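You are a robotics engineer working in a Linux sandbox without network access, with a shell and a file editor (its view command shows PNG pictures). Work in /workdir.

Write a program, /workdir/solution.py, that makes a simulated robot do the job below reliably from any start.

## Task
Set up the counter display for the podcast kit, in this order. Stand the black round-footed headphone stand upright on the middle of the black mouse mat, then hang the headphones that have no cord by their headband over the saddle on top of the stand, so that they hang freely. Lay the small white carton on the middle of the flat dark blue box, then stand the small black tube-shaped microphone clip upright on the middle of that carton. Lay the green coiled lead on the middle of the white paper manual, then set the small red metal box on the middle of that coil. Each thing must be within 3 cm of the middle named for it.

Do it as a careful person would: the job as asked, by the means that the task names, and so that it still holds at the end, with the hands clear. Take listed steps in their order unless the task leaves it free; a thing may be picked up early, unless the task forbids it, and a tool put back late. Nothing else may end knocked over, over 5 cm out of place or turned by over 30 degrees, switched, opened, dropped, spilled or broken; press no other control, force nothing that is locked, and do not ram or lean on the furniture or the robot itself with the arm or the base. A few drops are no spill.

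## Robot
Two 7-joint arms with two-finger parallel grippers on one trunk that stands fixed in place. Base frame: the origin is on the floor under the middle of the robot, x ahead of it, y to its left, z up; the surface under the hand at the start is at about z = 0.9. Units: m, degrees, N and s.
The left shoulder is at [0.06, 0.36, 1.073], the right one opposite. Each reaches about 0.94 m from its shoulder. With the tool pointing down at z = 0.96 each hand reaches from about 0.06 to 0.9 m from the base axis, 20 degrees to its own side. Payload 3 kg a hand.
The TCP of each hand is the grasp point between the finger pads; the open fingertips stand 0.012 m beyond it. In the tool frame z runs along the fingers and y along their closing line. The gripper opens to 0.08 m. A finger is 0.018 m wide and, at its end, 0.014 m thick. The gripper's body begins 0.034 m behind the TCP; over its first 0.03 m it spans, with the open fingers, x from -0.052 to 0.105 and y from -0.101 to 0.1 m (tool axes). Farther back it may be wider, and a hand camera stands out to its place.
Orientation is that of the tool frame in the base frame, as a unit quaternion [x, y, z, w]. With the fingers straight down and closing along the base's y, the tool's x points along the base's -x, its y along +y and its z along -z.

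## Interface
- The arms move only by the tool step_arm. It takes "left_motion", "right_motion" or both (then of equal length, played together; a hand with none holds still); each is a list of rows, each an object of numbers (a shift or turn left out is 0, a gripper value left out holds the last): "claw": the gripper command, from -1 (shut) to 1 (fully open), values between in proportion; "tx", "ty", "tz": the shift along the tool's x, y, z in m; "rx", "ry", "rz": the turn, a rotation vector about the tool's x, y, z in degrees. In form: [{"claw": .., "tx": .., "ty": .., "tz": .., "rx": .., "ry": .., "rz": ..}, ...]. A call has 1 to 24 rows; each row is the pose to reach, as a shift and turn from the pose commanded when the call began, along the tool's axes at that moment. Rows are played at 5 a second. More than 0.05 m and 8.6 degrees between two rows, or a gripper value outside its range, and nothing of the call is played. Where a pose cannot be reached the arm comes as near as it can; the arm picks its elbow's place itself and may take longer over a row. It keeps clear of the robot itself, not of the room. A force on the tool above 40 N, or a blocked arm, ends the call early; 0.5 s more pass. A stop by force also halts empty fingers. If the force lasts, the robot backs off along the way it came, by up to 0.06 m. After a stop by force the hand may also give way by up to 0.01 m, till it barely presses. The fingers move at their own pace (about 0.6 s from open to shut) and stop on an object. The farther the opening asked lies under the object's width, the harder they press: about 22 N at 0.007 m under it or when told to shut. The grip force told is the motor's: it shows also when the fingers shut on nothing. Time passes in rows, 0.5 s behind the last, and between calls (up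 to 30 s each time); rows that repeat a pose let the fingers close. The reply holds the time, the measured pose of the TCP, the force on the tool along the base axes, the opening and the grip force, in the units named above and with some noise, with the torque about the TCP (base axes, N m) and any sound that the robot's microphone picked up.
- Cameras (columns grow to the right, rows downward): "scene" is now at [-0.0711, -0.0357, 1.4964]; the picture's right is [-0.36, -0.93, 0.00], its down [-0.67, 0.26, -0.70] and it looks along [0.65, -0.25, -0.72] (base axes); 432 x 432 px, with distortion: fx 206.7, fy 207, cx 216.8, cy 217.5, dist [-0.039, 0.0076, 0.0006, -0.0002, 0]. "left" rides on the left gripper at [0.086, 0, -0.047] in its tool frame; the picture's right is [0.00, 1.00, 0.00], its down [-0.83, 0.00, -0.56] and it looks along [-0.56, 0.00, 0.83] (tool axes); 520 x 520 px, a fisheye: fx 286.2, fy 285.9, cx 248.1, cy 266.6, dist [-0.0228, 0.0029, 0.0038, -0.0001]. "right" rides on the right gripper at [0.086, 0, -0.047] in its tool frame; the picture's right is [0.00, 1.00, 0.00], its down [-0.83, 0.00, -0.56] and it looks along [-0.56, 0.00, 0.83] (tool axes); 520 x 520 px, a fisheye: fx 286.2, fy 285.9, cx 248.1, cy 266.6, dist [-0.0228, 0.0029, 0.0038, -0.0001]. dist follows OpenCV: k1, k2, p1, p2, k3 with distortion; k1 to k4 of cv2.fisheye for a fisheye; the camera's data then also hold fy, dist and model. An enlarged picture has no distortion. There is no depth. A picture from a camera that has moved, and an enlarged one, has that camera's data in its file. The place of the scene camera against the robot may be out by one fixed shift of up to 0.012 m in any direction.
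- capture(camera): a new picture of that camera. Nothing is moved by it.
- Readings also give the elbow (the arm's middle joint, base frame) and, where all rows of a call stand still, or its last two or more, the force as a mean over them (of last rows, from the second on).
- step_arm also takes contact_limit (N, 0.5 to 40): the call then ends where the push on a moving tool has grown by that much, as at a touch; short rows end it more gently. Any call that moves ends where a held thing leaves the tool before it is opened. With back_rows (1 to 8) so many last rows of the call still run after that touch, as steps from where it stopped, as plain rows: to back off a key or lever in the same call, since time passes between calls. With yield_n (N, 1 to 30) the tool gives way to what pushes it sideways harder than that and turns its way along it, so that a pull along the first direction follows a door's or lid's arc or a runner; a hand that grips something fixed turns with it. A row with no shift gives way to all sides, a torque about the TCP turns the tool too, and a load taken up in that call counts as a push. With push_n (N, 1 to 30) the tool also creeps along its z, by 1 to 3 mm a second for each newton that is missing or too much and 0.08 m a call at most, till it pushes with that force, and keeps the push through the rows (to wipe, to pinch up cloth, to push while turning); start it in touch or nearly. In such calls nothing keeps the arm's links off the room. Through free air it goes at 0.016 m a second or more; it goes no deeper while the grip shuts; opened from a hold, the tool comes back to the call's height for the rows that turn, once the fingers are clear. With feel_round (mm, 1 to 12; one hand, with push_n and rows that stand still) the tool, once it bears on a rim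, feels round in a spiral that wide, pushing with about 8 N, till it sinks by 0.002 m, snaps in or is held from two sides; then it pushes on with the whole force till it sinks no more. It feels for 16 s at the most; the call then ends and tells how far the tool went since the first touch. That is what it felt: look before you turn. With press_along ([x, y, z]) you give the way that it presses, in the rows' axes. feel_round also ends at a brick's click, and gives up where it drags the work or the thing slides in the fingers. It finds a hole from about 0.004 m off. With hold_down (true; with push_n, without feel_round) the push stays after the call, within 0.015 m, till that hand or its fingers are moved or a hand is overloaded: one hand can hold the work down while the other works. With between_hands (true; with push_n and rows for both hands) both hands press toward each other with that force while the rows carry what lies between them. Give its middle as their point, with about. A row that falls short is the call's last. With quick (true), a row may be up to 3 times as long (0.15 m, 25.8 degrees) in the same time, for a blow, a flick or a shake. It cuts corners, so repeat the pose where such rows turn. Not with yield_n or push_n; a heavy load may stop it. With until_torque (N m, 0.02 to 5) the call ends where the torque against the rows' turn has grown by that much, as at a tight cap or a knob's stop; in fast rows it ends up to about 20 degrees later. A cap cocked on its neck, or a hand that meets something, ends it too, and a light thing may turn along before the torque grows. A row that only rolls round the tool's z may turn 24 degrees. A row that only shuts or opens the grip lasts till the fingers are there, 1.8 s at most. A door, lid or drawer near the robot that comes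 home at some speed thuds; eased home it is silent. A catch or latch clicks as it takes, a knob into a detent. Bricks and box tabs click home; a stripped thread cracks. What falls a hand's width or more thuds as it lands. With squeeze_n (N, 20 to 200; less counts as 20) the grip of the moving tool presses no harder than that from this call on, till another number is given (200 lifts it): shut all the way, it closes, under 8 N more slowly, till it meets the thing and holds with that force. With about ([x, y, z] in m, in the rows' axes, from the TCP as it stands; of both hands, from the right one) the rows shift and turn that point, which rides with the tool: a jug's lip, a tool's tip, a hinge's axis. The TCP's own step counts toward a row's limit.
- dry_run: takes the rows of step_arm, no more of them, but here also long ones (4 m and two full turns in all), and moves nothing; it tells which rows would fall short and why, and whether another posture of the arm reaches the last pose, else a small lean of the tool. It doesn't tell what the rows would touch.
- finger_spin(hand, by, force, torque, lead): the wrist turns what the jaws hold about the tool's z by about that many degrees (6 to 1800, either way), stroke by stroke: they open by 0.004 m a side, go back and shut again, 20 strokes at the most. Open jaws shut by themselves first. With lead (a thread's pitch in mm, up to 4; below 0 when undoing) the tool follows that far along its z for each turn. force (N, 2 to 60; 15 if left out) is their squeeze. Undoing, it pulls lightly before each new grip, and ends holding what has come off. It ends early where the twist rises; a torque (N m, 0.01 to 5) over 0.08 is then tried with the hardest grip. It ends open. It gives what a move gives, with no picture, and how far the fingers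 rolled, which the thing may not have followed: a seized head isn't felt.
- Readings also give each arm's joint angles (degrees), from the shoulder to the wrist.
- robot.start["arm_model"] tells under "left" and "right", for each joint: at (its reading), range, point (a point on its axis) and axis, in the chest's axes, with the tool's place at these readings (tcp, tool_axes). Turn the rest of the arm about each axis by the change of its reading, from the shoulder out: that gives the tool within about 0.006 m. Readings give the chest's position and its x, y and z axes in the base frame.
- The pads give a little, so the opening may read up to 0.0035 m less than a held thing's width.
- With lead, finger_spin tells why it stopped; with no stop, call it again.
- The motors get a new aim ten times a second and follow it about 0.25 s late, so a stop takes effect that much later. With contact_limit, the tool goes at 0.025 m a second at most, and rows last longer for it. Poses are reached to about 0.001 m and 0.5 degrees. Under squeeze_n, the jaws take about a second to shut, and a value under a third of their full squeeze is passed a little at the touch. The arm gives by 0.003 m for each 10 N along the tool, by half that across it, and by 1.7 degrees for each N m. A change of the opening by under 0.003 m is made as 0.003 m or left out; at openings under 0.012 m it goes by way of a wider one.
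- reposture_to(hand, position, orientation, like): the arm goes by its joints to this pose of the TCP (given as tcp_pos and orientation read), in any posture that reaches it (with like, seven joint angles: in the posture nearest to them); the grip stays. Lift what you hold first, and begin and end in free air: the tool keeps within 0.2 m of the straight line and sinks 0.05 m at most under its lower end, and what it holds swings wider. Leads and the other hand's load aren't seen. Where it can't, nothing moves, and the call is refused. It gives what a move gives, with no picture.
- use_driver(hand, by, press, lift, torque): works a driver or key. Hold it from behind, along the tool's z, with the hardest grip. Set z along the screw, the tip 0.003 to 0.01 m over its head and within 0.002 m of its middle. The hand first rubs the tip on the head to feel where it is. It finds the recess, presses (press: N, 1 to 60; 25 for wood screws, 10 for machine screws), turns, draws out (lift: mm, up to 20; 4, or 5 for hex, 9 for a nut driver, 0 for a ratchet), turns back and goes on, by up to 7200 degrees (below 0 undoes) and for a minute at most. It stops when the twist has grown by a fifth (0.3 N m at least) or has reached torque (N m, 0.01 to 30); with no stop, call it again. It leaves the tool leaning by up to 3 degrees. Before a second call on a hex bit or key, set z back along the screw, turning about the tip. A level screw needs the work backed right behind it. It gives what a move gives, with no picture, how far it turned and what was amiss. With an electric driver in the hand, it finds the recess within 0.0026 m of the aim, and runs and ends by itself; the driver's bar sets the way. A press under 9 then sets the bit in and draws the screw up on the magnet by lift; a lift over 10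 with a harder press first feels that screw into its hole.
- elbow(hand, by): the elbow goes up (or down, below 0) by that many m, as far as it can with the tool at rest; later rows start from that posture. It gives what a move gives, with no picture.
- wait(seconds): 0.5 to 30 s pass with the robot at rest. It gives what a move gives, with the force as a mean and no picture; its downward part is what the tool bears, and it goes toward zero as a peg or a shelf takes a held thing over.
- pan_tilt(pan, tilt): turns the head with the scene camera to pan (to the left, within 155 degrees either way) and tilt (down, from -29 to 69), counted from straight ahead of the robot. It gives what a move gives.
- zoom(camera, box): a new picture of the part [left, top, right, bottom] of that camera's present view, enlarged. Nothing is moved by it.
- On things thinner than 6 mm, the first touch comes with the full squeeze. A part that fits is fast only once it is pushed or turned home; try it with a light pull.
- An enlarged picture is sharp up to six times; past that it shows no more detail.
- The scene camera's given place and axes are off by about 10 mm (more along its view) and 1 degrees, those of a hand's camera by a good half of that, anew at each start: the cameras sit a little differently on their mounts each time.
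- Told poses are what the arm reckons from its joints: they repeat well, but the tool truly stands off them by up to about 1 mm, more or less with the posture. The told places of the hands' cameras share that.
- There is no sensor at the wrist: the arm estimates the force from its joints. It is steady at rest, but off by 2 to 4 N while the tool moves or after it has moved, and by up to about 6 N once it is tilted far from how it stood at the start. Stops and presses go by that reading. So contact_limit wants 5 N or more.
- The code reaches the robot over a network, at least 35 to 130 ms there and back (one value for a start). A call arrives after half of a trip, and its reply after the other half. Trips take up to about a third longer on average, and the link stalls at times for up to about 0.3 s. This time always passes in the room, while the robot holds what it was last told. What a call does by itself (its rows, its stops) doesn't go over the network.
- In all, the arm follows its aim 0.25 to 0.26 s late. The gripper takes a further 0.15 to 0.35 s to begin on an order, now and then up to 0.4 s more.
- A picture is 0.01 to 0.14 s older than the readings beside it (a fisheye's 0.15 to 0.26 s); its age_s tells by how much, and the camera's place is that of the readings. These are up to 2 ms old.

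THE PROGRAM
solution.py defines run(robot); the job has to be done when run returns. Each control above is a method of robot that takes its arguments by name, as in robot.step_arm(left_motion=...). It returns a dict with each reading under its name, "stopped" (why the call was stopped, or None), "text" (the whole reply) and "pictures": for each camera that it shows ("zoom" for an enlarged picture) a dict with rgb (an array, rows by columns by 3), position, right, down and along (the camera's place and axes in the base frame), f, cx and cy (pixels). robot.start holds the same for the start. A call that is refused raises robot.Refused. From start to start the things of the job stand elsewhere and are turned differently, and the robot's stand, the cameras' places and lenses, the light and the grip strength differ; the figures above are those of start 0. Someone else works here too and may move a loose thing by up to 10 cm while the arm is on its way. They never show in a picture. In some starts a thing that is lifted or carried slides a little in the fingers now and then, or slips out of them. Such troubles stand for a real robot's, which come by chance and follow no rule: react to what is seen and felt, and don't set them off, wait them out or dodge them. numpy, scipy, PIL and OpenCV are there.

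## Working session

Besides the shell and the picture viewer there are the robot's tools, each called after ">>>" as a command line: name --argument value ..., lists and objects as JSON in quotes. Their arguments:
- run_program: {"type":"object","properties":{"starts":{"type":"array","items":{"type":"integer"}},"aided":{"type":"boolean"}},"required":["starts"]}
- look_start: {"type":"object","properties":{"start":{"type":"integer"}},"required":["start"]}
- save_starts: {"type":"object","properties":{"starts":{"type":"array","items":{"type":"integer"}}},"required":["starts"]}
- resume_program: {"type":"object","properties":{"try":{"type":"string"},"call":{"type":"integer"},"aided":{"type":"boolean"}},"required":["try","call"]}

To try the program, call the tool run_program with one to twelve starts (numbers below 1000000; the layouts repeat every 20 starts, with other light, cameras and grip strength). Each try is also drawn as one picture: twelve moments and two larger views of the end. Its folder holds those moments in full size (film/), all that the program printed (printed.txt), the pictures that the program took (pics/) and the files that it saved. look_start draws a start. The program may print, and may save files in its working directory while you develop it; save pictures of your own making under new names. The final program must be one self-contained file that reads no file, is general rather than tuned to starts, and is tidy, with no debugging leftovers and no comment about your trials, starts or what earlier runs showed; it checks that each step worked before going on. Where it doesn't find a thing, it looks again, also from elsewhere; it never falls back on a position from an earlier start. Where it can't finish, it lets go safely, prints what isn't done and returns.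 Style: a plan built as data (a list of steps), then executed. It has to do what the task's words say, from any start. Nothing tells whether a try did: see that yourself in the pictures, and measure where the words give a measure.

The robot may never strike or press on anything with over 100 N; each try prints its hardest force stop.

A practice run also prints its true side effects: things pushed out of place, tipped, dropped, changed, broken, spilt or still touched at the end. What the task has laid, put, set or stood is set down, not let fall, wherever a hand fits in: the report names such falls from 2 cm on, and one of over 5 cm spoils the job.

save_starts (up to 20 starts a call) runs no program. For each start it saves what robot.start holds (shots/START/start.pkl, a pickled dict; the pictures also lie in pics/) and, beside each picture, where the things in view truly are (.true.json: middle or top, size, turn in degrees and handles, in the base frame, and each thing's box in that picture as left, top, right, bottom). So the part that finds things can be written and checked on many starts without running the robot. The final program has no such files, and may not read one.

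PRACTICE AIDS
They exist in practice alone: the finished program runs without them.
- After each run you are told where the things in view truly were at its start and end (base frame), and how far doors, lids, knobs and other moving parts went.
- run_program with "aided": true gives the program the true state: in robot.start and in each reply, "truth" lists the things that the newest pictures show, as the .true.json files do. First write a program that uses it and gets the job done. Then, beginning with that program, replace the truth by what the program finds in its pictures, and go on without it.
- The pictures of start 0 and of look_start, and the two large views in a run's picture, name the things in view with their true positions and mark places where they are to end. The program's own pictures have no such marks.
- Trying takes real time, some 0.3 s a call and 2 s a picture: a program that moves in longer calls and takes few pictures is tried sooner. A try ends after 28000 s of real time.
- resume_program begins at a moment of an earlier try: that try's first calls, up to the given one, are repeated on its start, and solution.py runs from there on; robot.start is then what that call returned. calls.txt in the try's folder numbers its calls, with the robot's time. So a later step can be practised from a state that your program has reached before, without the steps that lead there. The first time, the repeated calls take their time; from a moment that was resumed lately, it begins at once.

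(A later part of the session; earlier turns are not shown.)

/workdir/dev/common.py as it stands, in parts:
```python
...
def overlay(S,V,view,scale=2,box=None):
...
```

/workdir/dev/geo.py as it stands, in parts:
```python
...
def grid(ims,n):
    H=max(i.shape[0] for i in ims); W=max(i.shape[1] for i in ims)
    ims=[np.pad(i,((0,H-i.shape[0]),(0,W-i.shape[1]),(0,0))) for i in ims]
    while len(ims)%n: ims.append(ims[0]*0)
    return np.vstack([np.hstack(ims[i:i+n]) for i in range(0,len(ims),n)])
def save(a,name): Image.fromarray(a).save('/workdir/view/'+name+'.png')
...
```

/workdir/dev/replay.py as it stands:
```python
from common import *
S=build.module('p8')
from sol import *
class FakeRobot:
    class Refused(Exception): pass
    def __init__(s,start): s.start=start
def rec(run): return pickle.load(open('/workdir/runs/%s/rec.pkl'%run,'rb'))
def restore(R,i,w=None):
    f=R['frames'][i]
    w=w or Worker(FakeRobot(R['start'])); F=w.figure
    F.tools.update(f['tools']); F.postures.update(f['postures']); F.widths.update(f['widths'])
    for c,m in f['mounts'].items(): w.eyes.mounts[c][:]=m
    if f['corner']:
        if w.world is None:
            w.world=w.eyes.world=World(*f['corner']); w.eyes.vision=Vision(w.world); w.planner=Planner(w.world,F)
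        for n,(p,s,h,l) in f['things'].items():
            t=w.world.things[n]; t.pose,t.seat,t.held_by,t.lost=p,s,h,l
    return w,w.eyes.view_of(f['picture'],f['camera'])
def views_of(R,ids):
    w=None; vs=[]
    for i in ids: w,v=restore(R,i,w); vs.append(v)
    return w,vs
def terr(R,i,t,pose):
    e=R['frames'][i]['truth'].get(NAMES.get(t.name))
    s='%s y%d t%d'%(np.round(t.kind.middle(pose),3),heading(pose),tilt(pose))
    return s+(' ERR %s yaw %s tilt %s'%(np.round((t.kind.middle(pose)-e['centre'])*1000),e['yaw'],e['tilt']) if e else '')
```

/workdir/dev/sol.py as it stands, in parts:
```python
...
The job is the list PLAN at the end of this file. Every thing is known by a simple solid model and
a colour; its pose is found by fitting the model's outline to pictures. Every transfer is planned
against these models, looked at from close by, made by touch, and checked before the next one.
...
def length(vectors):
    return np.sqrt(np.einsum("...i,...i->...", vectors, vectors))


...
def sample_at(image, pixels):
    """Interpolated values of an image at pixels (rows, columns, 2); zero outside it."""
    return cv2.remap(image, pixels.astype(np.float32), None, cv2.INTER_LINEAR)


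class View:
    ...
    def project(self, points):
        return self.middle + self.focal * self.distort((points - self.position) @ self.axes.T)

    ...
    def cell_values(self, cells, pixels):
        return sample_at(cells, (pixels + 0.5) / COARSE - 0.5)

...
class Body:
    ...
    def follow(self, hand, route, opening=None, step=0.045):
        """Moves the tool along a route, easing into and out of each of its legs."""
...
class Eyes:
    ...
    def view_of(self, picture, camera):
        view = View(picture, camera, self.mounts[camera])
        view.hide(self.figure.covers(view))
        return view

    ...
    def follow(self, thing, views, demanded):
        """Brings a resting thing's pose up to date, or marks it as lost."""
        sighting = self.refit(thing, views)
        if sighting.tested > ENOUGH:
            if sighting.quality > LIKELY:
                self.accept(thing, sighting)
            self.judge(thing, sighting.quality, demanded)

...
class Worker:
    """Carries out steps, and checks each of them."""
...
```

>>> run_program --starts '[32,50,51,52,53,54,55,56,57,58,59]' --aided true

```text
start 32: the program ran to its end; ended at 298 s after 178 calls; force stops 0; side effects: none; picture: runs/024_start32/film.png
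truly, at the start (base frame, m): headphone stand middle [0.421, 0.19, 1.011], turned 138.0 degrees; mouse mat middle [0.473, -0.021, 0.901], turned -97.0 degrees; spare headphones middle [0.397, -0.299, 1.004], turned 92.0 degrees; headphone stand saddle top [0.421, 0.19, 1.121], turned 138.0 degrees; microphone carton middle [0.733, 0.074, 0.93], turned 0.0 degrees; adapter box middle [0.786, -0.164, 0.925], turned -38.0 degrees; microphone clip middle [0.461, 0.576, 0.935], turned 25.0 degrees; coiled lead middle [0.744, -0.658, 0.915], turned 123.0 degrees; manual middle [0.494, -0.621, 0.907], turned 21.0 degrees; direct box middle [0.708, -0.421, 0.912], turned -135.0 degrees
truly, at the end (base frame, m): headphone stand middle [0.476, -0.019, 1.014], turned 22.0 degrees; mouse mat middle [0.473, -0.021, 0.901], turned -97.0 degrees; spare headphones middle [0.476, -0.02, 1.032], turned 23.0 degrees; headphone stand saddle top [0.476, -0.019, 1.124], turned 22.0 degrees; microphone carton middle [0.792, -0.156, 0.98], turned -38.0 degrees; adapter box middle [0.786, -0.164, 0.925], turned -38.0 degrees; microphone clip middle [0.791, -0.155, 1.045], turned 9.0 degrees; coiled lead middle [0.492, -0.622, 0.926], turned 141.0 degrees; manual middle [0.495, -0.622, 0.907], turned 22.0 degrees; direct box middle [0.496, -0.62, 0.953], turned 165.0 degrees; rear case latch middle [0.171, -0.726, 1.174], turned to -0.0 degrees (shut 0.0, open 80.0)
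truly, parts that move: rear case latch turns from 0 (shut) to 80 (open) degrees: -0 at the start, -0 to -0 on the way, -0 at the end; channel four level knob turns from 0 (shut) to 270 (open) degrees: 110 at the start, 110 to 110 on the way, 110 at the end; channel four bass knob turns from 0 (shut) to 270 (open) degrees: 70 at the start, 70 to 70 on the way, 70 at the end; channel three level knob turns from 0 (shut) to 270 (open) degrees: 160 at the start, 160 to 160 on the way, 160 at the end; channel four treble knob turns from 0 (shut) to 270 (open) degrees: 135 at the start, 135 to 135 on the way, 135 at the end; channel three bass knob turns from 0 (shut) to 270 (open) degrees: 110 at the start, 110 to 110 on the way, 110 at the end; channel two level knob turns from 0 (shut) to 270 (open) degrees: 135 at the start, 135 to 135 on the way, 135 at the end; channel four input slides from 0 (shut) to 0 (open) mm: -0 at the start, -0 to -0 on the way, -0 at the end
stand the microphone clip on the carton: clip not where it was
lay the coiled lead on the manual: coil slipped in the fingers
lay the coiled lead on the manual: coil slipped in the fingers

start 50: the program ran to its end; ended at 280 s after 159 calls; force stops 0; side effects: none; picture: runs/024_start50/film.png
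truly, at the start (base frame, m): headphone stand middle [0.393, 0.185, 1.011], turned -169.0 degrees; mouse mat middle [0.423, -0.04, 0.901], turned 97.0 degrees; spare headphones middle [0.413, -0.382, 1.004], turned 8.0 degrees; headphone stand saddle top [0.393, 0.185, 1.121], turned -169.0 degrees; microphone carton middle [0.778, 0.163, 0.93], turned 0.0 degrees; adapter box middle [0.708, -0.142, 0.925], turned -98.0 degrees; microphone clip middle [0.431, 0.419, 0.935], turned 42.0 degrees; coiled lead middle [0.731, -0.689, 0.915], turned 32.0 degrees; manual middle [0.45, -0.755, 0.907], turned 67.0 degrees; direct box middle [0.621, -0.354, 0.912], turned -117.0 degrees
truly, at the end (base frame, m): headphone stand middle [0.419, -0.04, 1.014], turned 38.0 degrees; mouse mat middle [0.423, -0.04, 0.901], turned 97.0 degrees; spare headphones middle [0.42, -0.04, 1.032], turned 38.0 degrees; headphone stand saddle top [0.42, -0.04, 1.124], turned 38.0 degrees; microphone carton middle [0.708, -0.142, 0.98], turned -128.0 degrees; adapter box middle [0.708, -0.142, 0.925], turned -98.0 degrees; microphone clip middle [0.708, -0.143, 1.045], turned 51.0 degrees; coiled lead middle [0.447, -0.756, 0.927], turned 38.0 degrees; manual middle [0.45, -0.755, 0.907], turned 68.0 degrees; direct box middle [0.447, -0.759, 0.954], turned -119.0 degrees; boom forearm middle [0.199, 0.595, 1.275], turned to -0.0 degrees (shut -40.0, open 60.0); rear case latch middle [0.221, -0.826, 1.174], turned to -0.0 degrees (shut 0.0, open 80.0)
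truly, parts that move: rear case latch turns from 0 (shut) to 80 (open) degrees: -0 at the start, -0 to -0 on the way, -0 at the end; boom forearm turns from -40 (shut) to 60 (open) degrees: -0 at the start, -0 to -0 on the way, -0 at the end; channel four level knob turns from 0 (shut) to 270 (open) degrees: 110 at the start, 110 to 110 on the way, 110 at the end; channel four bass knob turns from 0 (shut) to 270 (open) degrees: 70 at the start, 70 to 70 on the way, 70 at the end; channel three level knob turns from 0 (shut) to 270 (open) degrees: 160 at the start, 160 to 160 on the way, 160 at the end; channel four treble knob turns from 0 (shut) to 270 (open) degrees: 135 at the start, 135 to 135 on the way, 135 at the end; channel three bass knob turns from 0 (shut) to 270 (open) degrees: 110 at the start, 110 to 110 on the way, 110 at the end; channel two level knob turns from 0 (shut) to 270 (open) degrees: 135 at the start, 135 to 135 on the way, 135 at the end
lay the coiled lead on the manual: coil slipped in the fingers
lay the coiled lead on the manual: coil slipped in the fingers

start 51: the program ran to its end; ended at 252 s after 143 calls; force stops 0; side effects: none; picture: runs/024_start51/film.png
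truly, at the start (base frame, m): headphone stand middle [0.501, 0.269, 1.011], turned 85.0 degrees; mouse mat middle [0.443, 0.021, 0.901], turned -179.0 degrees; spare headphones middle [0.426, -0.184, 1.004], turned -176.0 degrees; headphone stand saddle top [0.501, 0.269, 1.121], turned 85.0 degrees; microphone carton middle [0.71, 0.169, 0.93], turned 0.0 degrees; adapter box middle [0.779, -0.126, 0.925], turned 50.0 degrees; microphone clip middle [0.34, 0.226, 0.935], turned 65.0 degrees; coiled lead middle [0.708, -0.484, 0.915], turned -86.0 degrees; manual middle [0.493, -0.601, 0.907], turned 61.0 degrees; direct box middle [0.781, -0.361, 0.912], turned 154.0 degrees
truly, at the end (base frame, m): headphone stand middle [0.444, 0.022, 1.014], turned 2.0 degrees; mouse mat middle [0.443, 0.021, 0.901], turned -179.0 degrees; spare headphones middle [0.444, 0.021, 1.032], turned -178.0 degrees; headphone stand saddle top [0.444, 0.022, 1.124], turned 2.0 degrees; microphone carton middle [0.781, -0.128, 0.98], turned 50.0 degrees; adapter box middle [0.779, -0.126, 0.925], turned 50.0 degrees; microphone clip middle [0.781, -0.126, 1.045], turned 60.0 degrees; coiled lead middle [0.494, -0.599, 0.926], turned -89.0 degrees; manual middle [0.493, -0.601, 0.906], turned 61.0 degrees; direct box middle [0.494, -0.599, 0.953], turned 115.0 degrees; rear case latch middle [0.17, -0.726, 1.174], turned to -0.0 degrees (shut 0.0, open 80.0)
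truly, parts that move: rear case latch turns from 0 (shut) to 80 (open) degrees: -0 at the start, -0 to -0 on the way, -0 at the end; channel four level knob turns from 0 (shut) to 270 (open) degrees: 110 at the start, 110 to 110 on the way, 110 at the end; channel four bass knob turns from 0 (shut) to 270 (open) degrees: 70 at the start, 70 to 70 on the way, 70 at the end; channel three level knob turns from 0 (shut) to 270 (open) degrees: 160 at the start, 160 to 160 on the way, 160 at the end; channel four treble knob turns from 0 (shut) to 270 (open) degrees: 135 at the start, 135 to 135 on the way, 135 at the end; channel three bass knob turns from 0 (shut) to 270 (open) degrees: 110 at the start, 110 to 110 on the way, 110 at the end; channel three treble knob turns from 0 (shut) to 270 (open) degrees: 70 at the start, 70 to 70 on the way, 70 at the end; channel four input slides from 0 (shut) to 0 (open) mm: -0 at the start, -0 to -0 on the way, -0 at the end

start 52: the program ran to its end; ended at 312 s after 168 calls; force stops 0; side effects: none; picture: runs/024_start52/film.png
truly, at the start (base frame, m): headphone stand middle [0.421, 0.19, 1.011], turned 138.0 degrees; mouse mat middle [0.473, -0.021, 0.901], turned -97.0 degrees; spare headphones middle [0.397, -0.299, 1.004], turned 92.0 degrees; headphone stand saddle top [0.421, 0.19, 1.121], turned 138.0 degrees; microphone carton middle [0.733, 0.074, 0.93], turned 0.0 degrees; adapter box middle [0.786, -0.164, 0.925], turned -38.0 degrees; microphone clip middle [0.461, 0.576, 0.935], turned 25.0 degrees; coiled lead middle [0.744, -0.658, 0.915], turned 123.0 degrees; manual middle [0.494, -0.621, 0.907], turned 21.0 degrees; direct box middle [0.708, -0.421, 0.912], turned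 -135.0 degrees
truly, at the end (base frame, m): headphone stand middle [0.474, -0.022, 1.014], turned 23.0 degrees; mouse mat middle [0.473, -0.021, 0.901], turned -97.0 degrees; spare headphones middle [0.475, -0.024, 1.032], turned 24.0 degrees; headphone stand saddle top [0.474, -0.022, 1.124], turned 23.0 degrees; microphone carton middle [0.786, -0.164, 0.98], turned -37.0 degrees; adapter box middle [0.786, -0.164, 0.925], turned -38.0 degrees; microphone clip middle [0.787, -0.164, 1.045], turned 1.0 degrees; coiled lead middle [0.494, -0.625, 0.926], turned 112.0 degrees; manual middle [0.494, -0.622, 0.907], turned 22.0 degrees; direct box middle [0.489, -0.627, 0.953], turned -94.0 degrees; rear case latch middle [0.17, -0.726, 1.174], turned to -0.0 degrees (shut 0.0, open 80.0)
truly, parts that move: rear case latch turns from 0 (shut) to 80 (open) degrees: -0 at the start, -0 to -0 on the way, -0 at the end; channel four level knob turns from 0 (shut) to 270 (open) degrees: 110 at the start, 110 to 110 on the way, 110 at the end; channel four bass knob turns from 0 (shut) to 270 (open) degrees: 70 at the start, 70 to 70 on the way, 70 at the end; channel three level knob turns from 0 (shut) to 270 (open) degrees: 160 at the start, 160 to 160 on the way, 160 at the end; channel four treble knob turns from 0 (shut) to 270 (open) degrees: 135 at the start, 135 to 135 on the way, 135 at the end; channel three bass knob turns from 0 (shut) to 270 (open) degrees: 110 at the start, 110 to 110 on the way, 110 at the end; channel two level knob turns from 0 (shut) to 270 (open) degrees: 135 at the start, 135 to 135 on the way, 135 at the end; channel four input slides from 0 (shut) to 0 (open) mm: -0 at the start, -0 to -0 on the way, -0 at the end
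lay the carton on the blue box: carton not where it was

start 53: the program ran to its end; ended at 207 s after 121 calls; force stops 0; side effects: none; picture: runs/024_start53/film.png
truly, at the start (base frame, m): headphone stand middle [0.446, 0.269, 1.011], turned 105.0 degrees; mouse mat middle [0.4, 0.054, 0.901], turned -90.0 degrees; spare headphones middle [0.336, -0.128, 1.004], turned -155.0 degrees; headphone stand saddle top [0.446, 0.269, 1.121], turned 105.0 degrees; microphone carton middle [0.622, 0.243, 0.93], turned 0.0 degrees; adapter box middle [0.656, -0.061, 0.925], turned 91.0 degrees; microphone clip middle [0.468, 0.392, 0.935], turned -117.0 degrees; coiled lead middle [0.717, -0.539, 0.915], turned 11.0 degrees; manual middle [0.363, -0.647, 0.907], turned 44.0 degrees; direct box middle [0.609, -0.214, 0.912], turned -103.0 degrees
truly, at the end (base frame, m): headphone stand middle [0.398, 0.054, 1.014], turned 0.0 degrees; mouse mat middle [0.4, 0.054, 0.901], turned -90.0 degrees; spare headphones middle [0.399, 0.053, 1.032], turned 180.0 degrees; headphone stand saddle top [0.398, 0.054, 1.124], turned 0.0 degrees; microphone carton middle [0.655, -0.06, 0.98], turned 92.0 degrees; adapter box middle [0.656, -0.061, 0.925], turned 91.0 degrees; microphone clip middle [0.653, -0.061, 1.045], turned -109.0 degrees; coiled lead middle [0.361, -0.647, 0.926], turned -16.0 degrees; manual middle [0.363, -0.646, 0.907], turned 44.0 degrees; direct box middle [0.362, -0.648, 0.949], turned -40.0 degrees; rear case latch middle [0.12, -0.726, 1.174], turned to -0.0 degrees (shut 0.0, open 80.0)
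truly, parts that move: rear case latch turns from 0 (shut) to 80 (open) degrees: -0 at the start, -0 to -0 on the way, -0 at the end; channel four level knob turns from 0 (shut) to 270 (open) degrees: 110 at the start, 110 to 110 on the way, 110 at the end; channel four bass knob turns from 0 (shut) to 270 (open) degrees: 70 at the start, 70 to 70 on the way, 70 at the end; channel four treble knob turns from 0 (shut) to 270 (open) degrees: 135 at the start, 135 to 135 on the way, 135 at the end; channel three level knob turns from 0 (shut) to 270 (open) degrees: 160 at the start, 160 to 160 on the way, 160 at the end; channel three bass knob turns from 0 (shut) to 270 (open) degrees: 110 at the start, 110 to 110 on the way, 110 at the end; channel three treble knob turns from 0 (shut) to 270 (open) degrees: 70 at the start, 70 to 70 on the way, 70 at the end; channel four input slides from 0 (shut) to 0 (open) mm: -0 at the start, -0 to -0 on the way, -0 at the end

start 54: the program ran to its end; ended at 299 s after 180 calls; force stops 0; side effects: none; picture: runs/024_start54/film.png
truly, at the start (base frame, m): headphone stand middle [0.383, 0.141, 1.011], turned -38.0 degrees; mouse mat middle [0.422, -0.116, 0.901], turned 146.0 degrees; spare headphones middle [0.452, -0.369, 1.004], turned -42.0 degrees; headphone stand saddle top [0.383, 0.141, 1.121], turned -38.0 degrees; microphone carton middle [0.769, 0.061, 0.93], turned 0.0 degrees; adapter box middle [0.77, -0.194, 0.925], turned -133.0 degrees; microphone clip middle [0.556, 0.129, 0.935], turned 80.0 degrees; coiled lead middle [0.7, -0.645, 0.915], turned 104.0 degrees; manual middle [0.492, -0.664, 0.907], turned -103.0 degrees; direct box middle [0.652, -0.439, 0.912], turned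 46.0 degrees
truly, at the end (base frame, m): headphone stand middle [0.423, -0.115, 1.014], turned -4.0 degrees; mouse mat middle [0.422, -0.116, 0.901], turned 146.0 degrees; spare headphones middle [0.423, -0.115, 1.032], turned -4.0 degrees; headphone stand saddle top [0.423, -0.116, 1.124], turned -4.0 degrees; microphone carton middle [0.768, -0.192, 0.98], turned 47.0 degrees; adapter box middle [0.77, -0.194, 0.925], turned -133.0 degrees; microphone clip middle [0.769, -0.193, 1.045], turned 65.0 degrees; coiled lead middle [0.491, -0.666, 0.926], turned 108.0 degrees; manual middle [0.492, -0.665, 0.907], turned -103.0 degrees; direct box middle [0.49, -0.667, 0.953], turned 84.0 degrees; boom forearm middle [0.149, 0.595, 1.275], turned to -0.0 degrees (shut -40.0, open 60.0)
truly, parts that move: rear case latch turns from 0 (shut) to 80 (open) degrees: -0 at the start, -0 to -0 on the way, -0 at the end; boom forearm turns from -40 (shut) to 60 (open) degrees: -0 at the start, -0 to -0 on the way, -0 at the end; channel four level knob turns from 0 (shut) to 270 (open) degrees: 110 at the start, 110 to 110 on the way, 110 at the end; channel four bass knob turns from 0 (shut) to 270 (open) degrees: 70 at the start, 70 to 70 on the way, 70 at the end; channel three level knob turns from 0 (shut) to 270 (open) degrees: 160 at the start, 160 to 160 on the way, 160 at the end; channel four treble knob turns from 0 (shut) to 270 (open) degrees: 135 at the start, 135 to 135 on the way, 135 at the end; channel three bass knob turns from 0 (shut) to 270 (open) degrees: 110 at the start, 110 to 110 on the way, 110 at the end; channel two level knob turns from 0 (shut) to 270 (open) degrees: 135 at the start, 135 to 135 on the way, 135 at the end
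lay the carton on the blue box: the arm fell short of its aim
stand the microphone clip on the carton: clip not where it was

start 55: the program ran to its end; ended at 205 s after 120 calls; force stops 0; side effects: none; picture: runs/024_start55/film.png
truly, at the start (base frame, m): headphone stand middle [0.551, 0.32, 1.011], turned -57.0 degrees; mouse mat middle [0.421, 0.055, 0.901], turned -98.0 degrees; spare headphones middle [0.409, -0.219, 1.004], turned 1.0 degrees; headphone stand saddle top [0.551, 0.32, 1.121], turned -57.0 degrees; microphone carton middle [0.717, 0.13, 0.93], turned 0.0 degrees; adapter box middle [0.747, -0.14, 0.925], turned 158.0 degrees; microphone clip middle [0.339, 0.472, 0.935], turned 158.0 degrees; coiled lead middle [0.606, -0.649, 0.915], turned -4.0 degrees; manual middle [0.511, -0.454, 0.904], turned -91.0 degrees; direct box middle [0.777, -0.343, 0.912], turned 92.0 degrees
truly, at the end (base frame, m): headphone stand middle [0.421, 0.057, 1.014], turned 22.0 degrees; mouse mat middle [0.421, 0.055, 0.901], turned -98.0 degrees; spare headphones middle [0.421, 0.056, 1.032], turned 22.0 degrees; headphone stand saddle top [0.421, 0.056, 1.124], turned 22.0 degrees; microphone carton middle [0.748, -0.138, 0.98], turned -22.0 degrees; adapter box middle [0.747, -0.14, 0.925], turned 158.0 degrees; microphone clip middle [0.745, -0.137, 1.045], turned -102.0 degrees; coiled lead middle [0.51, -0.453, 0.923], turned -1.0 degrees; manual middle [0.511, -0.454, 0.904], turned -91.0 degrees; direct box middle [0.511, -0.449, 0.95], turned 155.0 degrees; rear case latch middle [0.171, -0.726, 1.174], turned to -0.0 degrees (shut 0.0, open 80.0)
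truly, parts that move: rear case latch turns from 0 (shut) to 80 (open) degrees: -0 at the start, -0 to -0 on the way, -0 at the end; channel four level knob turns from 0 (shut) to 270 (open) degrees: 110 at the start, 110 to 110 on the way, 110 at the end; channel four bass knob turns from 0 (shut) to 270 (open) degrees: 70 at the start, 70 to 70 on the way, 70 at the end; channel four treble knob turns from 0 (shut) to 270 (open) degrees: 135 at the start, 135 to 135 on the way, 135 at the end; channel three level knob turns from 0 (shut) to 270 (open) degrees: 160 at the start, 160 to 160 on the way, 160 at the end; channel three bass knob turns from 0 (shut) to 270 (open) degrees: 110 at the start, 110 to 110 on the way, 110 at the end; channel three treble knob turns from 0 (shut) to 270 (open) degrees: 70 at the start, 70 to 70 on the way, 70 at the end; channel four input slides from 0 (shut) to 0 (open) mm: -0 at the start, -0 to -0 on the way, -0 at the end

start 56: the program ran to its end; ended at 244 s after 133 calls; force stops 0; side effects: none; picture: runs/024_start56/film.png
truly, at the start (base frame, m): headphone stand middle [0.386, 0.076, 1.011], turned -118.0 degrees; mouse mat middle [0.378, -0.147, 0.901], turned -101.0 degrees; spare headphones middle [0.477, -0.381, 1.004], turned -55.0 degrees; headphone stand saddle top [0.386, 0.076, 1.121], turned -118.0 degrees; microphone carton middle [0.621, -0.07, 0.93], turned 0.0 degrees; adapter box middle [0.765, -0.248, 0.925], turned -178.0 degrees; microphone clip middle [0.634, 0.238, 0.935], turned 149.0 degrees; coiled lead middle [0.794, -0.442, 0.915], turned -80.0 degrees; manual middle [0.511, -0.62, 0.904], turned -113.0 degrees; direct box middle [0.614, -0.44, 0.912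], turned -93.0 degrees
truly, at the end (base frame, m): headphone stand middle [0.376, -0.145, 1.014], turned 20.0 degrees; mouse mat middle [0.378, -0.147, 0.901], turned -101.0 degrees; spare headphones middle [0.376, -0.146, 1.032], turned 20.0 degrees; headphone stand saddle top [0.376, -0.145, 1.124], turned 20.0 degrees; microphone carton middle [0.765, -0.25, 0.98], turned 2.0 degrees; adapter box middle [0.765, -0.248, 0.925], turned -178.0 degrees; microphone clip middle [0.763, -0.252, 1.045], turned 125.0 degrees; coiled lead middle [0.509, -0.622, 0.923], turned -83.0 degrees; manual middle [0.511, -0.62, 0.904], turned -113.0 degrees; direct box middle [0.513, -0.621, 0.95], turned -108.0 degrees; rear case latch middle [0.171, -0.726, 1.174], turned to -0.0 degrees (shut 0.0, open 80.0)
truly, parts that move: rear case latch turns from 0 (shut) to 80 (open) degrees: -0 at the start, -0 to -0 on the way, -0 at the end; channel four level knob turns from 0 (shut) to 270 (open) degrees: 110 at the start, 110 to 110 on the way, 110 at the end; channel four bass knob turns from 0 (shut) to 270 (open) degrees: 70 at the start, 70 to 70 on the way, 70 at the end; channel three level knob turns from 0 (shut) to 270 (open) degrees: 160 at the start, 160 to 160 on the way, 160 at the end; channel four treble knob turns from 0 (shut) to 270 (open) degrees: 135 at the start, 135 to 135 on the way, 135 at the end; channel three bass knob turns from 0 (shut) to 270 (open) degrees: 110 at the start, 110 to 110 on the way, 110 at the end; channel two level knob turns from 0 (shut) to 270 (open) degrees: 135 at the start, 135 to 135 on the way, 135 at the end; channel four input slides from 0 (shut) to 0 (open) mm: -0 at the start, -0 to -0 on the way, -0 at the end
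lay the carton on the blue box: carton not where it was

start 57: the program ran to its end; ended at 261 s after 150 calls; force stops 0; side effects: none; picture: runs/024_start57/film.png
truly, at the start (base frame, m): headphone stand middle [0.39, 0.262, 1.011], turned 61.0 degrees; mouse mat middle [0.476, -0.017, 0.901], turned 124.0 degrees; spare headphones middle [0.473, -0.302, 1.004], turned -126.0 degrees; headphone stand saddle top [0.39, 0.262, 1.121], turned 61.0 degrees; microphone carton middle [0.642, 0.029, 0.93], turned 0.0 degrees; adapter box middle [0.821, 0.053, 0.925], turned 53.0 degrees; microphone clip middle [0.587, 0.353, 0.935], turned 139.0 degrees; coiled lead middle [0.748, -0.629, 0.915], turned -47.0 degrees; manual middle [0.47, -0.523, 0.908], turned 135.0 degrees; direct box middle [0.688, -0.28, 0.912], turned -6.0 degrees
truly, at the end (base frame, m): headphone stand middle [0.474, -0.015, 1.014], turned 4.0 degrees; mouse mat middle [0.476, -0.017, 0.901], turned 124.0 degrees; spare headphones middle [0.474, -0.016, 1.032], turned -175.0 degrees; headphone stand saddle top [0.474, -0.015, 1.124], turned 4.0 degrees; microphone carton middle [0.821, 0.053, 0.98], turned -97.0 degrees; adapter box middle [0.821, 0.053, 0.925], turned 53.0 degrees; microphone clip middle [0.821, 0.055, 1.045], turned 99.0 degrees; coiled lead middle [0.471, -0.52, 0.927], turned -46.0 degrees; manual middle [0.47, -0.523, 0.908], turned 134.0 degrees; direct box middle [0.47, -0.519, 0.954], turned -21.0 degrees; boom forearm middle [0.199, 0.645, 1.275], turned to -0.0 degrees (shut -40.0, open 60.0); rear case latch middle [0.221, -0.776, 1.174], turned to -0.0 degrees (shut 0.0, open 80.0)
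truly, parts that move: rear case latch turns from 0 (shut) to 80 (open) degrees: -0 at the start, -0 to -0 on the way, -0 at the end; front case latch turns from 0 (shut) to 80 (open) degrees: -0 at the start, -0 to -0 on the way, -0 at the end; boom forearm turns from -40 (shut) to 60 (open) degrees: -0 at the start, -0 to -0 on the way, -0 at the end; channel four bass knob turns from 0 (shut) to 270 (open) degrees: 70 at the start, 70 to 70 on the way, 70 at the end; channel four level knob turns from 0 (shut) to 270 (open) degrees: 110 at the start, 110 to 110 on the way, 110 at the end; channel four treble knob turns from 0 (shut) to 270 (open) degrees: 135 at the start, 135 to 135 on the way, 135 at the end; channel three level knob turns from 0 (shut) to 270 (open) degrees: 160 at the start, 160 to 160 on the way, 160 at the end; channel three bass knob turns from 0 (shut) to 270 (open) degrees: 110 at the start, 110 to 110 on the way, 110 at the end
lay the carton on the blue box: carton not where it was

start 58: the program ran to its end; ended at 246 s after 138 calls; force stops 0; side effects: none; picture: runs/024_start58/film.png
truly, at the start (base frame, m): headphone stand middle [0.55, 0.05, 1.011], turned -87.0 degrees; mouse mat middle [0.412, -0.146, 0.901], turned 178.0 degrees; spare headphones middle [0.343, -0.363, 1.004], turned -38.0 degrees; headphone stand saddle top [0.55, 0.05, 1.121], turned -87.0 degrees; microphone carton middle [0.796, -0.087, 0.93], turned 0.0 degrees; adapter box middle [0.656, -0.224, 0.925], turned -14.0 degrees; microphone clip middle [0.466, 0.237, 0.935], turned 48.0 degrees; coiled lead middle [0.75, -0.499, 0.915], turned 69.0 degrees; manual middle [0.476, -0.65, 0.907], turned -172.0 degrees; direct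 box middle [0.598, -0.461, 0.912], turned 5.0 degrees
truly, at the end (base frame, m): headphone stand middle [0.414, -0.147, 1.014], turned -1.0 degrees; mouse mat middle [0.412, -0.146, 0.901], turned 178.0 degrees; spare headphones middle [0.415, -0.145, 1.032], turned 0.0 degrees; headphone stand saddle top [0.414, -0.147, 1.124], turned -1.0 degrees; microphone carton middle [0.658, -0.225, 0.98], turned -14.0 degrees; adapter box middle [0.656, -0.224, 0.925], turned -14.0 degrees; microphone clip middle [0.657, -0.226, 1.045], turned 57.0 degrees; coiled lead middle [0.474, -0.653, 0.926], turned 67.0 degrees; manual middle [0.476, -0.65, 0.907], turned -172.0 degrees; direct box middle [0.473, -0.654, 0.953], turned 42.0 degrees; rear case latch middle [0.17, -0.726, 1.174], turned to -0.0 degrees (shut 0.0, open 80.0)
truly, parts that move: rear case latch turns from 0 (shut) to 80 (open) degrees: -0 at the start, -0 to -0 on the way, -0 at the end; channel four level knob turns from 0 (shut) to 270 (open) degrees: 110 at the start, 110 to 110 on the way, 110 at the end; channel four bass knob turns from 0 (shut) to 270 (open) degrees: 70 at the start, 70 to 70 on the way, 70 at the end; channel four treble knob turns from 0 (shut) to 270 (open) degrees: 135 at the start, 135 to 135 on the way, 135 at the end; channel three level knob turns from 0 (shut) to 270 (open) degrees: 160 at the start, 160 to 160 on the way, 160 at the end; channel three bass knob turns from 0 (shut) to 270 (open) degrees: 110 at the start, 110 to 110 on the way, 110 at the end; channel four input slides from 0 (shut) to 0 (open) mm: -0 at the start, -0 to -0 on the way, -0 at the end; case lid turns from 0 (shut) to 88 (open) degrees: 0 at the start, 0 to 0 on the way, 0 at the end
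lay the carton on the blue box: the arm fell short of its aim

start 59: the program ran to its end; ended at 218 s after 129 calls; force stops 0; side effects: none; picture: runs/024_start59/film.png
truly, at the start (base frame, m): headphone stand middle [0.369, 0.011, 1.011], turned -15.0 degrees; mouse mat middle [0.402, -0.261, 0.901], turned -98.0 degrees; spare headphones middle [0.362, -0.507, 1.004], turned 99.0 degrees; headphone stand saddle top [0.369, 0.011, 1.121], turned -15.0 degrees; microphone carton middle [0.724, -0.073, 0.93], turned 0.0 degrees; adapter box middle [0.724, -0.296, 0.925], turned 166.0 degrees; microphone clip middle [0.308, 0.203, 0.935], turned -141.0 degrees; coiled lead middle [0.711, -0.785, 0.915], turned 11.0 degrees; manual middle [0.453, -0.857, 0.907], turned 79.0 degrees; direct box middle [0.678, -0.54, 0.912], turned 15.0 degrees
truly, at the end (base frame, m): headphone stand middle [0.403, -0.263, 1.014], turned -8.0 degrees; mouse mat middle [0.402, -0.261, 0.901], turned -98.0 degrees; spare headphones middle [0.402, -0.264, 1.032], turned 172.0 degrees; headphone stand saddle top [0.403, -0.263, 1.124], turned -8.0 degrees; microphone carton middle [0.725, -0.296, 0.98], turned -14.0 degrees; adapter box middle [0.724, -0.296, 0.925], turned 166.0 degrees; microphone clip middle [0.725, -0.297, 1.045], turned -124.0 degrees; coiled lead middle [0.453, -0.856, 0.926], turned 19.0 degrees; manual middle [0.454, -0.857, 0.907], turned 79.0 degrees; direct box middle [0.453, -0.855, 0.954], turned -6.0 degrees; boom forearm middle [0.149, 0.495, 1.275], turned to -0.0 degrees (shut -40.0, open 60.0)
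truly, parts that move: boom forearm turns from -40 (shut) to 60 (open) degrees: -0 at the start, -0 to -0 on the way, -0 at the end; channel four level knob turns from 0 (shut) to 270 (open) degrees: 110 at the start, 110 to 110 on the way, 110 at the end; channel four bass knob turns from 0 (shut) to 270 (open) degrees: 70 at the start, 70 to 70 on the way, 70 at the end; channel three level knob turns from 0 (shut) to 270 (open) degrees: 160 at the start, 160 to 160 on the way, 160 at the end; channel four treble knob turns from 0 (shut) to 270 (open) degrees: 135 at the start, 135 to 135 on the way, 135 at the end; channel three bass knob turns from 0 (shut) to 270 (open) degrees: 110 at the start, 110 to 110 on the way, 110 at the end; channel four input slides from 0 (shut) to 0 (open) mm: -0 at the start, -0 to -0 on the way, -0 at the end; channel three input slides from 0 (shut) to 0 (open) mm: -0 at the start, -0 to -0 on the way, -0 at the end
lay the carton on the blue box: carton not where it was
```

```bash
cd /workdir/dev; cat > odd <<'E'
#!/bin/bash
# odd RUN... : only unusual lines
for r in "$@"; do echo "== $r"; /workdir/dev/lg $r 0 9999 | sed -E 's/\{[a-z]+ [0-9]+\} //g' | grep -E 'CHOOSE.*(counter|cost [0-9.]+/([4-9]|[1-9][0-9])\.)|LOST|LOCATE|PRINT [^d]|DROP|passed its|blocked|lowered False|held .* moved [1-9]|thud|follow.*ERR (-?[0-9]{2,} |-?[0-9]+ -?[0-9]{2,} )' | grep -v 'seek' | cut -c1-130; /workdir/dev/lg $r 0 9999 | grep REVIEWED | tail -1; done
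E
chmod +x odd; ./odd 024_start{32,50,51,52,54,56,57,58,59}
```

```text
== 024_start32
#66 CHOOSE clip -> counter left cost 0.0/1.1 lean 0 h 3
#70 follow clip LOST q 0.06 n 38 moved 0 mm 0 at [0.462 0.577 0.935] y2 t0 ERR -9 -77 0 a0 (tilt 0)
#71 PRINT stand the microphone clip on the carton: clip not where it was
#75 LOCATE clip q 0.96 v 3 at [0.47 0.655 0.936] y0 t0 ERR -1 1 1 a0 (tilt 0)
#75 CHOOSE clip -> counter left cost 0.0/1.2 lean 0 h 3
#123 PRINT lay the coiled lead on the manual: coil slipped in the fingers
#127 LOCATE coil q 0.93 v 3 at [ 0.736 -0.66 0.914] y128 t0 ERR 1 1 -1 a5 (tilt 0)
#138 PRINT lay the coiled lead on the manual: coil slipped in the fingers
#142 LOCATE coil q 0.93 v 3 at [ 0.717 -0.662 0.914] y131 t0 ERR -2 2 -1 a8 (tilt 0)
#178 REVIEWED 3 1 10 2 3 4
== 024_start50
#38 follow stand LOST q 0.59 n 50 moved 0 mm 0 at [ 0.42 -0.04 1.013] y36 t0 ERR 1 0 -1 a-1 (tilt 0)
#41 LOCATE stand q 0.84 v 3 at [ 0.419 -0.039 1.013] y37 t0 ERR 0 1 -1 a0 (tilt 0)
#100 PRINT lay the coiled lead on the manual: coil slipped in the fingers
#104 LOCATE coil q 0.93 v 3 at [ 0.73 -0.681 0.915] y22 t0 ERR 0 2 0 a-12 (tilt 0)
#115 PRINT lay the coiled lead on the manual: coil slipped in the fingers
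#119 LOCATE coil q 0.93 v 3 at [ 0.725 -0.679 0.915] y20 t0 ERR 2 1 0 a-10 (tilt 0)
#156 follow coil LOST q 0.79 n 555 moved 2 mm 0 at [ 0.448 -0.753 0.93 ] y36 t2 ERR 1 3 3 a-2 (tilt 2)
#156 LOCATE coil q 0.84 v 3 at [ 0.449 -0.754 0.924] y-143 t4 ERR 2 2 -3 a179 (tilt 2)
#158 LOCATE coil q 0.86 v 4 at [ 0.448 -0.756 0.924] y-143 t4 ERR 1 0 -3 a178 (tilt 2)
#158 REVIEWED 3 1 2 2 3 2
== 024_start51
#47 CHOOSE carton -> counter left cost 0.0/2.2 lean 0 h 13
#76 follow blue box LOST q 0.00 n 28 moved 0 mm 0 at [ 0.779 -0.124 0.924] y49 t0 ERR 0 2 -1 a-1 (tilt 0)
#79 LOCATE blue box q 0.80 v 3 at [ 0.779 -0.126 0.925] y49 t0 ERR 0 0 0 a0 (tilt 0)
#143 REVIEWED 3 2 2 3 3 0
== 024_start52
#52 follow carton LOST q 0.21 n 116 moved 0 mm 0 at [0.733 0.075 0.933] y0 t0 ERR -55 11 3 a-8 (tilt 0)
#53 PRINT lay the carton on the blue box: carton not where it was
#57 LOCATE carton q 0.97 v 3 at [0.787 0.066 0.93 ] y8 t0 ERR -1 2 0 a0 (tilt 0)
#57 CHOOSE carton -> counter left cost 0.8/4.0 lean 15 h 7
#95 CHOOSE clip -> counter left cost 0.0/1.1 lean 0 h 3
#168 REVIEWED 2 2 2 2 2 3
== 024_start54
#47 CHOOSE carton -> counter left cost 0.0/1.8 lean 0 h 3
#57 held carton q 0.92 n 54 moved 11 mm 7 at [0.698 0.137 0.959] y-89 t7 ERR -4 0 8 a1 (tilt 0)
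#59 lowered False dz 14.6
#63 lowered False dz 14.6
#67 lowered False dz 14.0
#71 lowered False dz 14.6
#75 PRINT lay the carton on the blue box: the arm fell short of its aim
#79 LOCATE carton q 0.98 v 3 at [0.766 0.072 0.93 ] y1 t0 ERR -4 4 0 a0 (tilt 0)
#79 CHOOSE carton -> counter left cost 0.0/2.6 lean 0 h 10
#121 follow clip LOST q 0.00 n 43 moved 0 mm 0 at [0.553 0.131 0.935] y8 t0 ERR -56 56 0 a0 (tilt 0)
#122 PRINT stand the microphone clip on the carton: clip not where it was
#126 LOCATE clip q 0.96 v 3 at [0.606 0.078 0.935] y-4 t0 ERR -3 3 0 a0 (tilt 0)
#180 REVIEWED 1 2 3 3 2 4
== 024_start56
#28 follow red box LOST q 0.76 n 69 moved 1 mm 1 at [ 0.615 -0.44 0.912] y87 t0 ERR 1 0 0 a1 (tilt 0)
#28 LOCATE red box q 0.81 v 3 at [ 0.615 -0.44 0.913] y87 t10 ERR 1 0 1 a0 (tilt 0)
#30 LOCATE red box q 0.87 v 4 at [ 0.615 -0.439 0.913] y86 t10 ERR 1 1 1 a0 (tilt 0)
#54 follow carton LOST q 0.02 n 92 moved 0 mm 0 at [ 0.619 -0.069 0.931] y0 t0 ERR 53 27 1 a2 (tilt 0)
#55 PRINT lay the carton on the blue box: carton not where it was
#59 LOCATE carton q 0.96 v 3 at [ 0.566 -0.095 0.93 ] y-1 t0 ERR 0 1 0 a1 (tilt 0)
#59 CHOOSE carton -> blue box right cost 2.6/5.9 lean 15 h 13
#133 REVIEWED 2 1 1 3 1 6
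== 024_start57
#9 CHOOSE carton -> counter left cost 1.0/5.3 lean 0 h 10
#71 follow carton LOST q 0.03 n 92 moved 0 mm 0 at [0.503 0.789 0.932] y0 t0 ERR -10 58 2 a0 (tilt 0)
#72 PRINT lay the carton on the blue box: carton not where it was
#76 LOCATE carton q 0.97 v 3 at [0.519 0.734 0.93 ] y175 t0 ERR 6 3 0 a-5 (tilt 0)
#150 REVIEWED 4 3 1 2 3 1
== 024_start58
#37 held headphones q 0.79 n 38 moved 4 mm 2 at [ 0.411 -0.221 1.054] y178 t1 ERR -3 1 3 a0 (tilt 0)
#58 PRINT lay the carton on the blue box: the arm fell short of its aim
#62 LOCATE carton q 0.98 v 3 at [ 0.797 -0.089 0.93 ] y-179 t0 ERR 2 -1 0 a0 (tilt 0)
#91 held clip q 0.85 n 29 moved 7 mm 1 at [ 0.66 -0.227 1.059] y16 t0 ERR 1 1 1 a0 (tilt 1)
#135 follow coil LOST q 0.78 n 539 moved 2 mm 0 at [ 0.474 -0.652 0.929] y66 t2 ERR 0 1 3 a-1 (tilt 2)
#135 LOCATE coil q 0.83 v 3 at [ 0.474 -0.653 0.928] y-112 t6 ERR 0 0 2 a-180 (tilt 2)
#137 LOCATE coil q 0.83 v 4 at [ 0.474 -0.654 0.927] y-113 t6 ERR 0 -1 1 a179 (tilt 2)
#137 REVIEWED 2 3 2 1 3 2
== 024_start59
#51 follow carton LOST q 0.06 n 116 moved 0 mm 0 at [ 0.724 -0.073 0.93 ] y0 t0 ERR -69 11 0 a1 (tilt 0)
#52 PRINT lay the carton on the blue box: carton not where it was
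#56 LOCATE carton q 0.99 v 3 at [ 0.793 -0.084 0.93 ] y-1 t0 ERR 0 0 0 a0 (tilt 0)
#129 REVIEWED 3 1 1 1 3 2
```

```bash
cd /workdir/dev; ./lg 024_start54 52 76 | cut -c1-140 | grep -vE "^#(5[345]|6[0-9]) "; ./lg 024_start58 52 58 | cut -c1-140; ./lg 024_start57 24 28 | grep -o "{[a-z]* [0-9]*}" | tr '\n' ' '
```

```text
#52 step l rows 2 [0.768 0.063 0.992] w 0.0798 g 0.1 F [-0.7, -0.9, -1.1] 
{left 22} #54 follow carton q 0.76 n 53 moved 2 mm 1 at [0.769 0.063 0.931] y1 t0 ERR 0 2 1 a1 (tilt 0)
#56 step l rows 22 [0.702 0.137 0.969] w 0.0686 g 42.6 F [0.7, -1.0, -3.7] 
{left 23} #57 held carton q 0.92 n 54 moved 11 mm 7 at [0.698 0.137 0.959] y-89 t7 ERR -4 0 8 a1 (tilt 0)
#58 step l rows 3 [0.706 0.137 0.957] w 0.0686 g 42.4 F [-1.3, -0.2, -0.1] 
#59 step l rows 15 guard [0.706 0.137 0.955] w 0.0686 g 42.5 F [-0.8, -1.2, -3.5] STOP4 touch
#59 lowered False dz 14.6
{left 24} #61 held carton q 0.92 n 54 moved 0 mm 0 at [0.703 0.137 0.952] y-89 t0 ERR -4 1 8 a1 (tilt 6)
{left 25} #65 held carton q 0.92 n 54 moved 0 mm 0 at [0.703 0.137 0.952] y-89 t0 ERR -5 1 7 a1 (tilt 6)
{left 26} #69 held carton q 0.92 n 55 moved 0 mm 0 at [0.703 0.137 0.952] y-89 t0 ERR -5 1 7 a1 (tilt 6)
#70 step l rows 2 [0.706 0.137 0.957] w 0.0686 g 43.0 F [-2.1, 0.0, -3.7] 
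#71 step l rows 15 guard [0.706 0.137 0.955] w 0.0686 g 42.5 F [0.0, -1.0, -2.8] STOP4 touch
#71 lowered False dz 14.6
#72 step l rows 22 [0.77 0.066 0.984] w 0.0686 g 42.2 F [-1.3, -0.9, -3.2] 
#73 step l rows 14 guard [0.77 0.066 0.955] w 0.0686 g 43.2 F [-0.3, -1.8, -1.6] STOP9 touch
#74 step l rows 2 [0.77 0.066 0.955] w 0.0797 g 0.1 F [-1.1, -1.9, 0.4] 
#75 step l rows 8 [0.769 0.059 1.06 ] w 0.0797 g 0.1 F [-0.5, -0.4, -1.1] 
#75 PRINT lay the carton on the blue box: the arm fell short of its aim
#76 repo l dq 1 [0.38 0.32 1.42] w 0.0797 g 0.0 F [0.2, -1.3, 0.0] 
#52 step r rows 2 [ 0.795 -0.099 0.989] w 0.0798 g 0.0 F [0.7, -1.8, -0.3] 
#53 step r rows 9 guard [ 0.796 -0.087 0.947] w 0.0798 g 0.2 F [0.6, 0.3, -1.4] 
{right 22} #54 follow carton q 0.78 n 35 moved 0 mm 0 at [ 0.796 -0.087 0.931] y0 t0 ERR 0 0 1 a0 (tilt 0)
#55 step r rows 2 [ 0.795 -0.087 0.948] w 0.0686 g 42.1 F [1.2, -0.2, -1.5] 
#56 step r rows 17 [ 0.795 -0.087 1.021] w 0.0156 g 0.1 F [0.2, 0.8, -2.6] STOP4 the held thing left the tool
#57 wait r [ 0.795 -0.087 1.02 ] w 0.0 g 20.2 F [0.2, 0.9, -2.7] 
#58 step r rows 8 [ 0.793 -0.102 1.133] w 0.0 g 20.7 F [1.3, -1.2, -0.8] 
#58 PRINT lay the carton on the blue box: the arm fell short of its aim
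{left 9} {right 10} 
```

```bash
cd /workdir/dev; python - <<'E'
from replay import *
ims=[]
for run,ids in (('024_start54',(22,23,24)),('024_start57',(9,11))):
    R=rec(run)
    for i in ids:
        w,v=restore(R,i); ims.append(cv2.resize(overlay(S,w.eyes.vision,v,scale=1),(480,480)))
save(grid(ims,3),'a')
E
```

```text
(no output)
```

View /workdir/view/a.png

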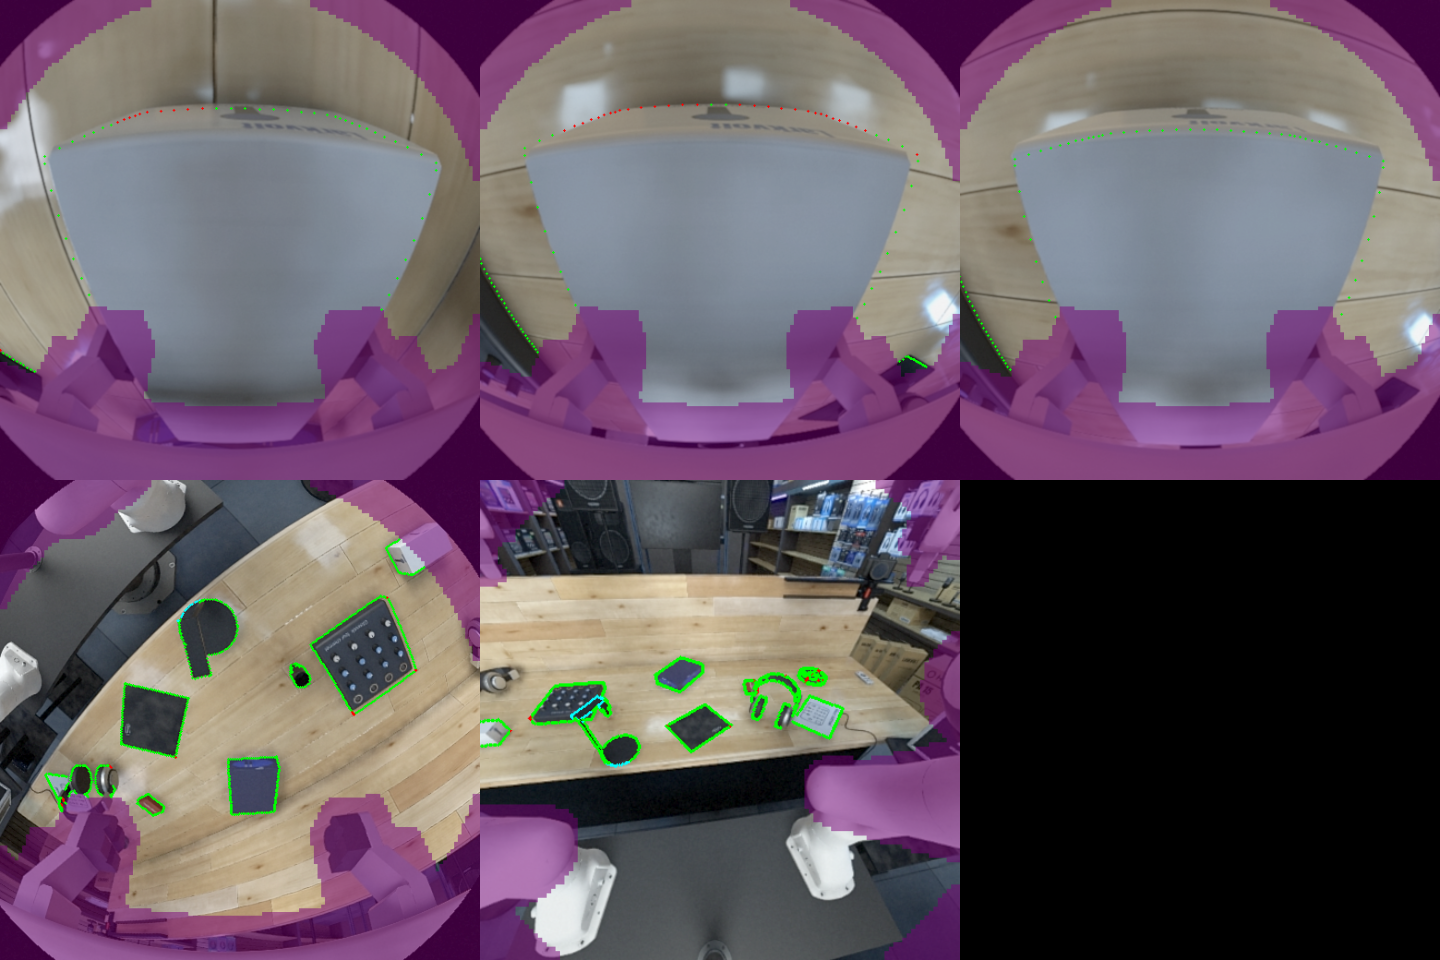

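```bash
cd /workdir/dev; python - <<'E'
from replay import *
ims=[]
for run in ['022_start40','022_start41','022_start45','022_start48','024_start50','024_start53','024_start57','024_start59']:
    R=rec(run); w,vs=views_of(R,[5,2,3,4]) ; W=w.world
    xs=W.front+np.arange(0.66,-0.03,-0.004); ys=W.right+np.arange(2.3,-0.05,-0.004)
    g=np.stack(np.meshgrid(xs,ys,[0.9],indexing='ij'),-1)[:,:,0]
    acc=np.zeros(g.shape,np.float32); wt=np.zeros(g.shape[:2],np.float32)
    w0=Worker(FakeRobot(R['start']))
    vs=vs[1:]+[w0.eyes.view_of(R['start']['pictures'][c],c) for c in ('scene','left')]
    for v in vs:
        px=v.project(g); c=v.cell_values(v.clear,px)*(((g-v.position)@v.axes[2])>0.05)/length(g-v.position)**8
        acc+=sample_at(v.image,px)*c[...,None]; wt+=c
    im=np.uint8(acc/np.maximum(wt,1e-6)[...,None]).copy()
    for y in (1.6,1.8,2.0): cv2.line(im,(int((2.3-y)/.004),0),(int((2.3-y)/.004),12),(255,0,0),2)
    cv2.putText(im,run,(300,14),0,0.5,(255,255,0),1); ims.append(im)
save(grid(ims,2),'a')
E
```

```text
(no output)
```

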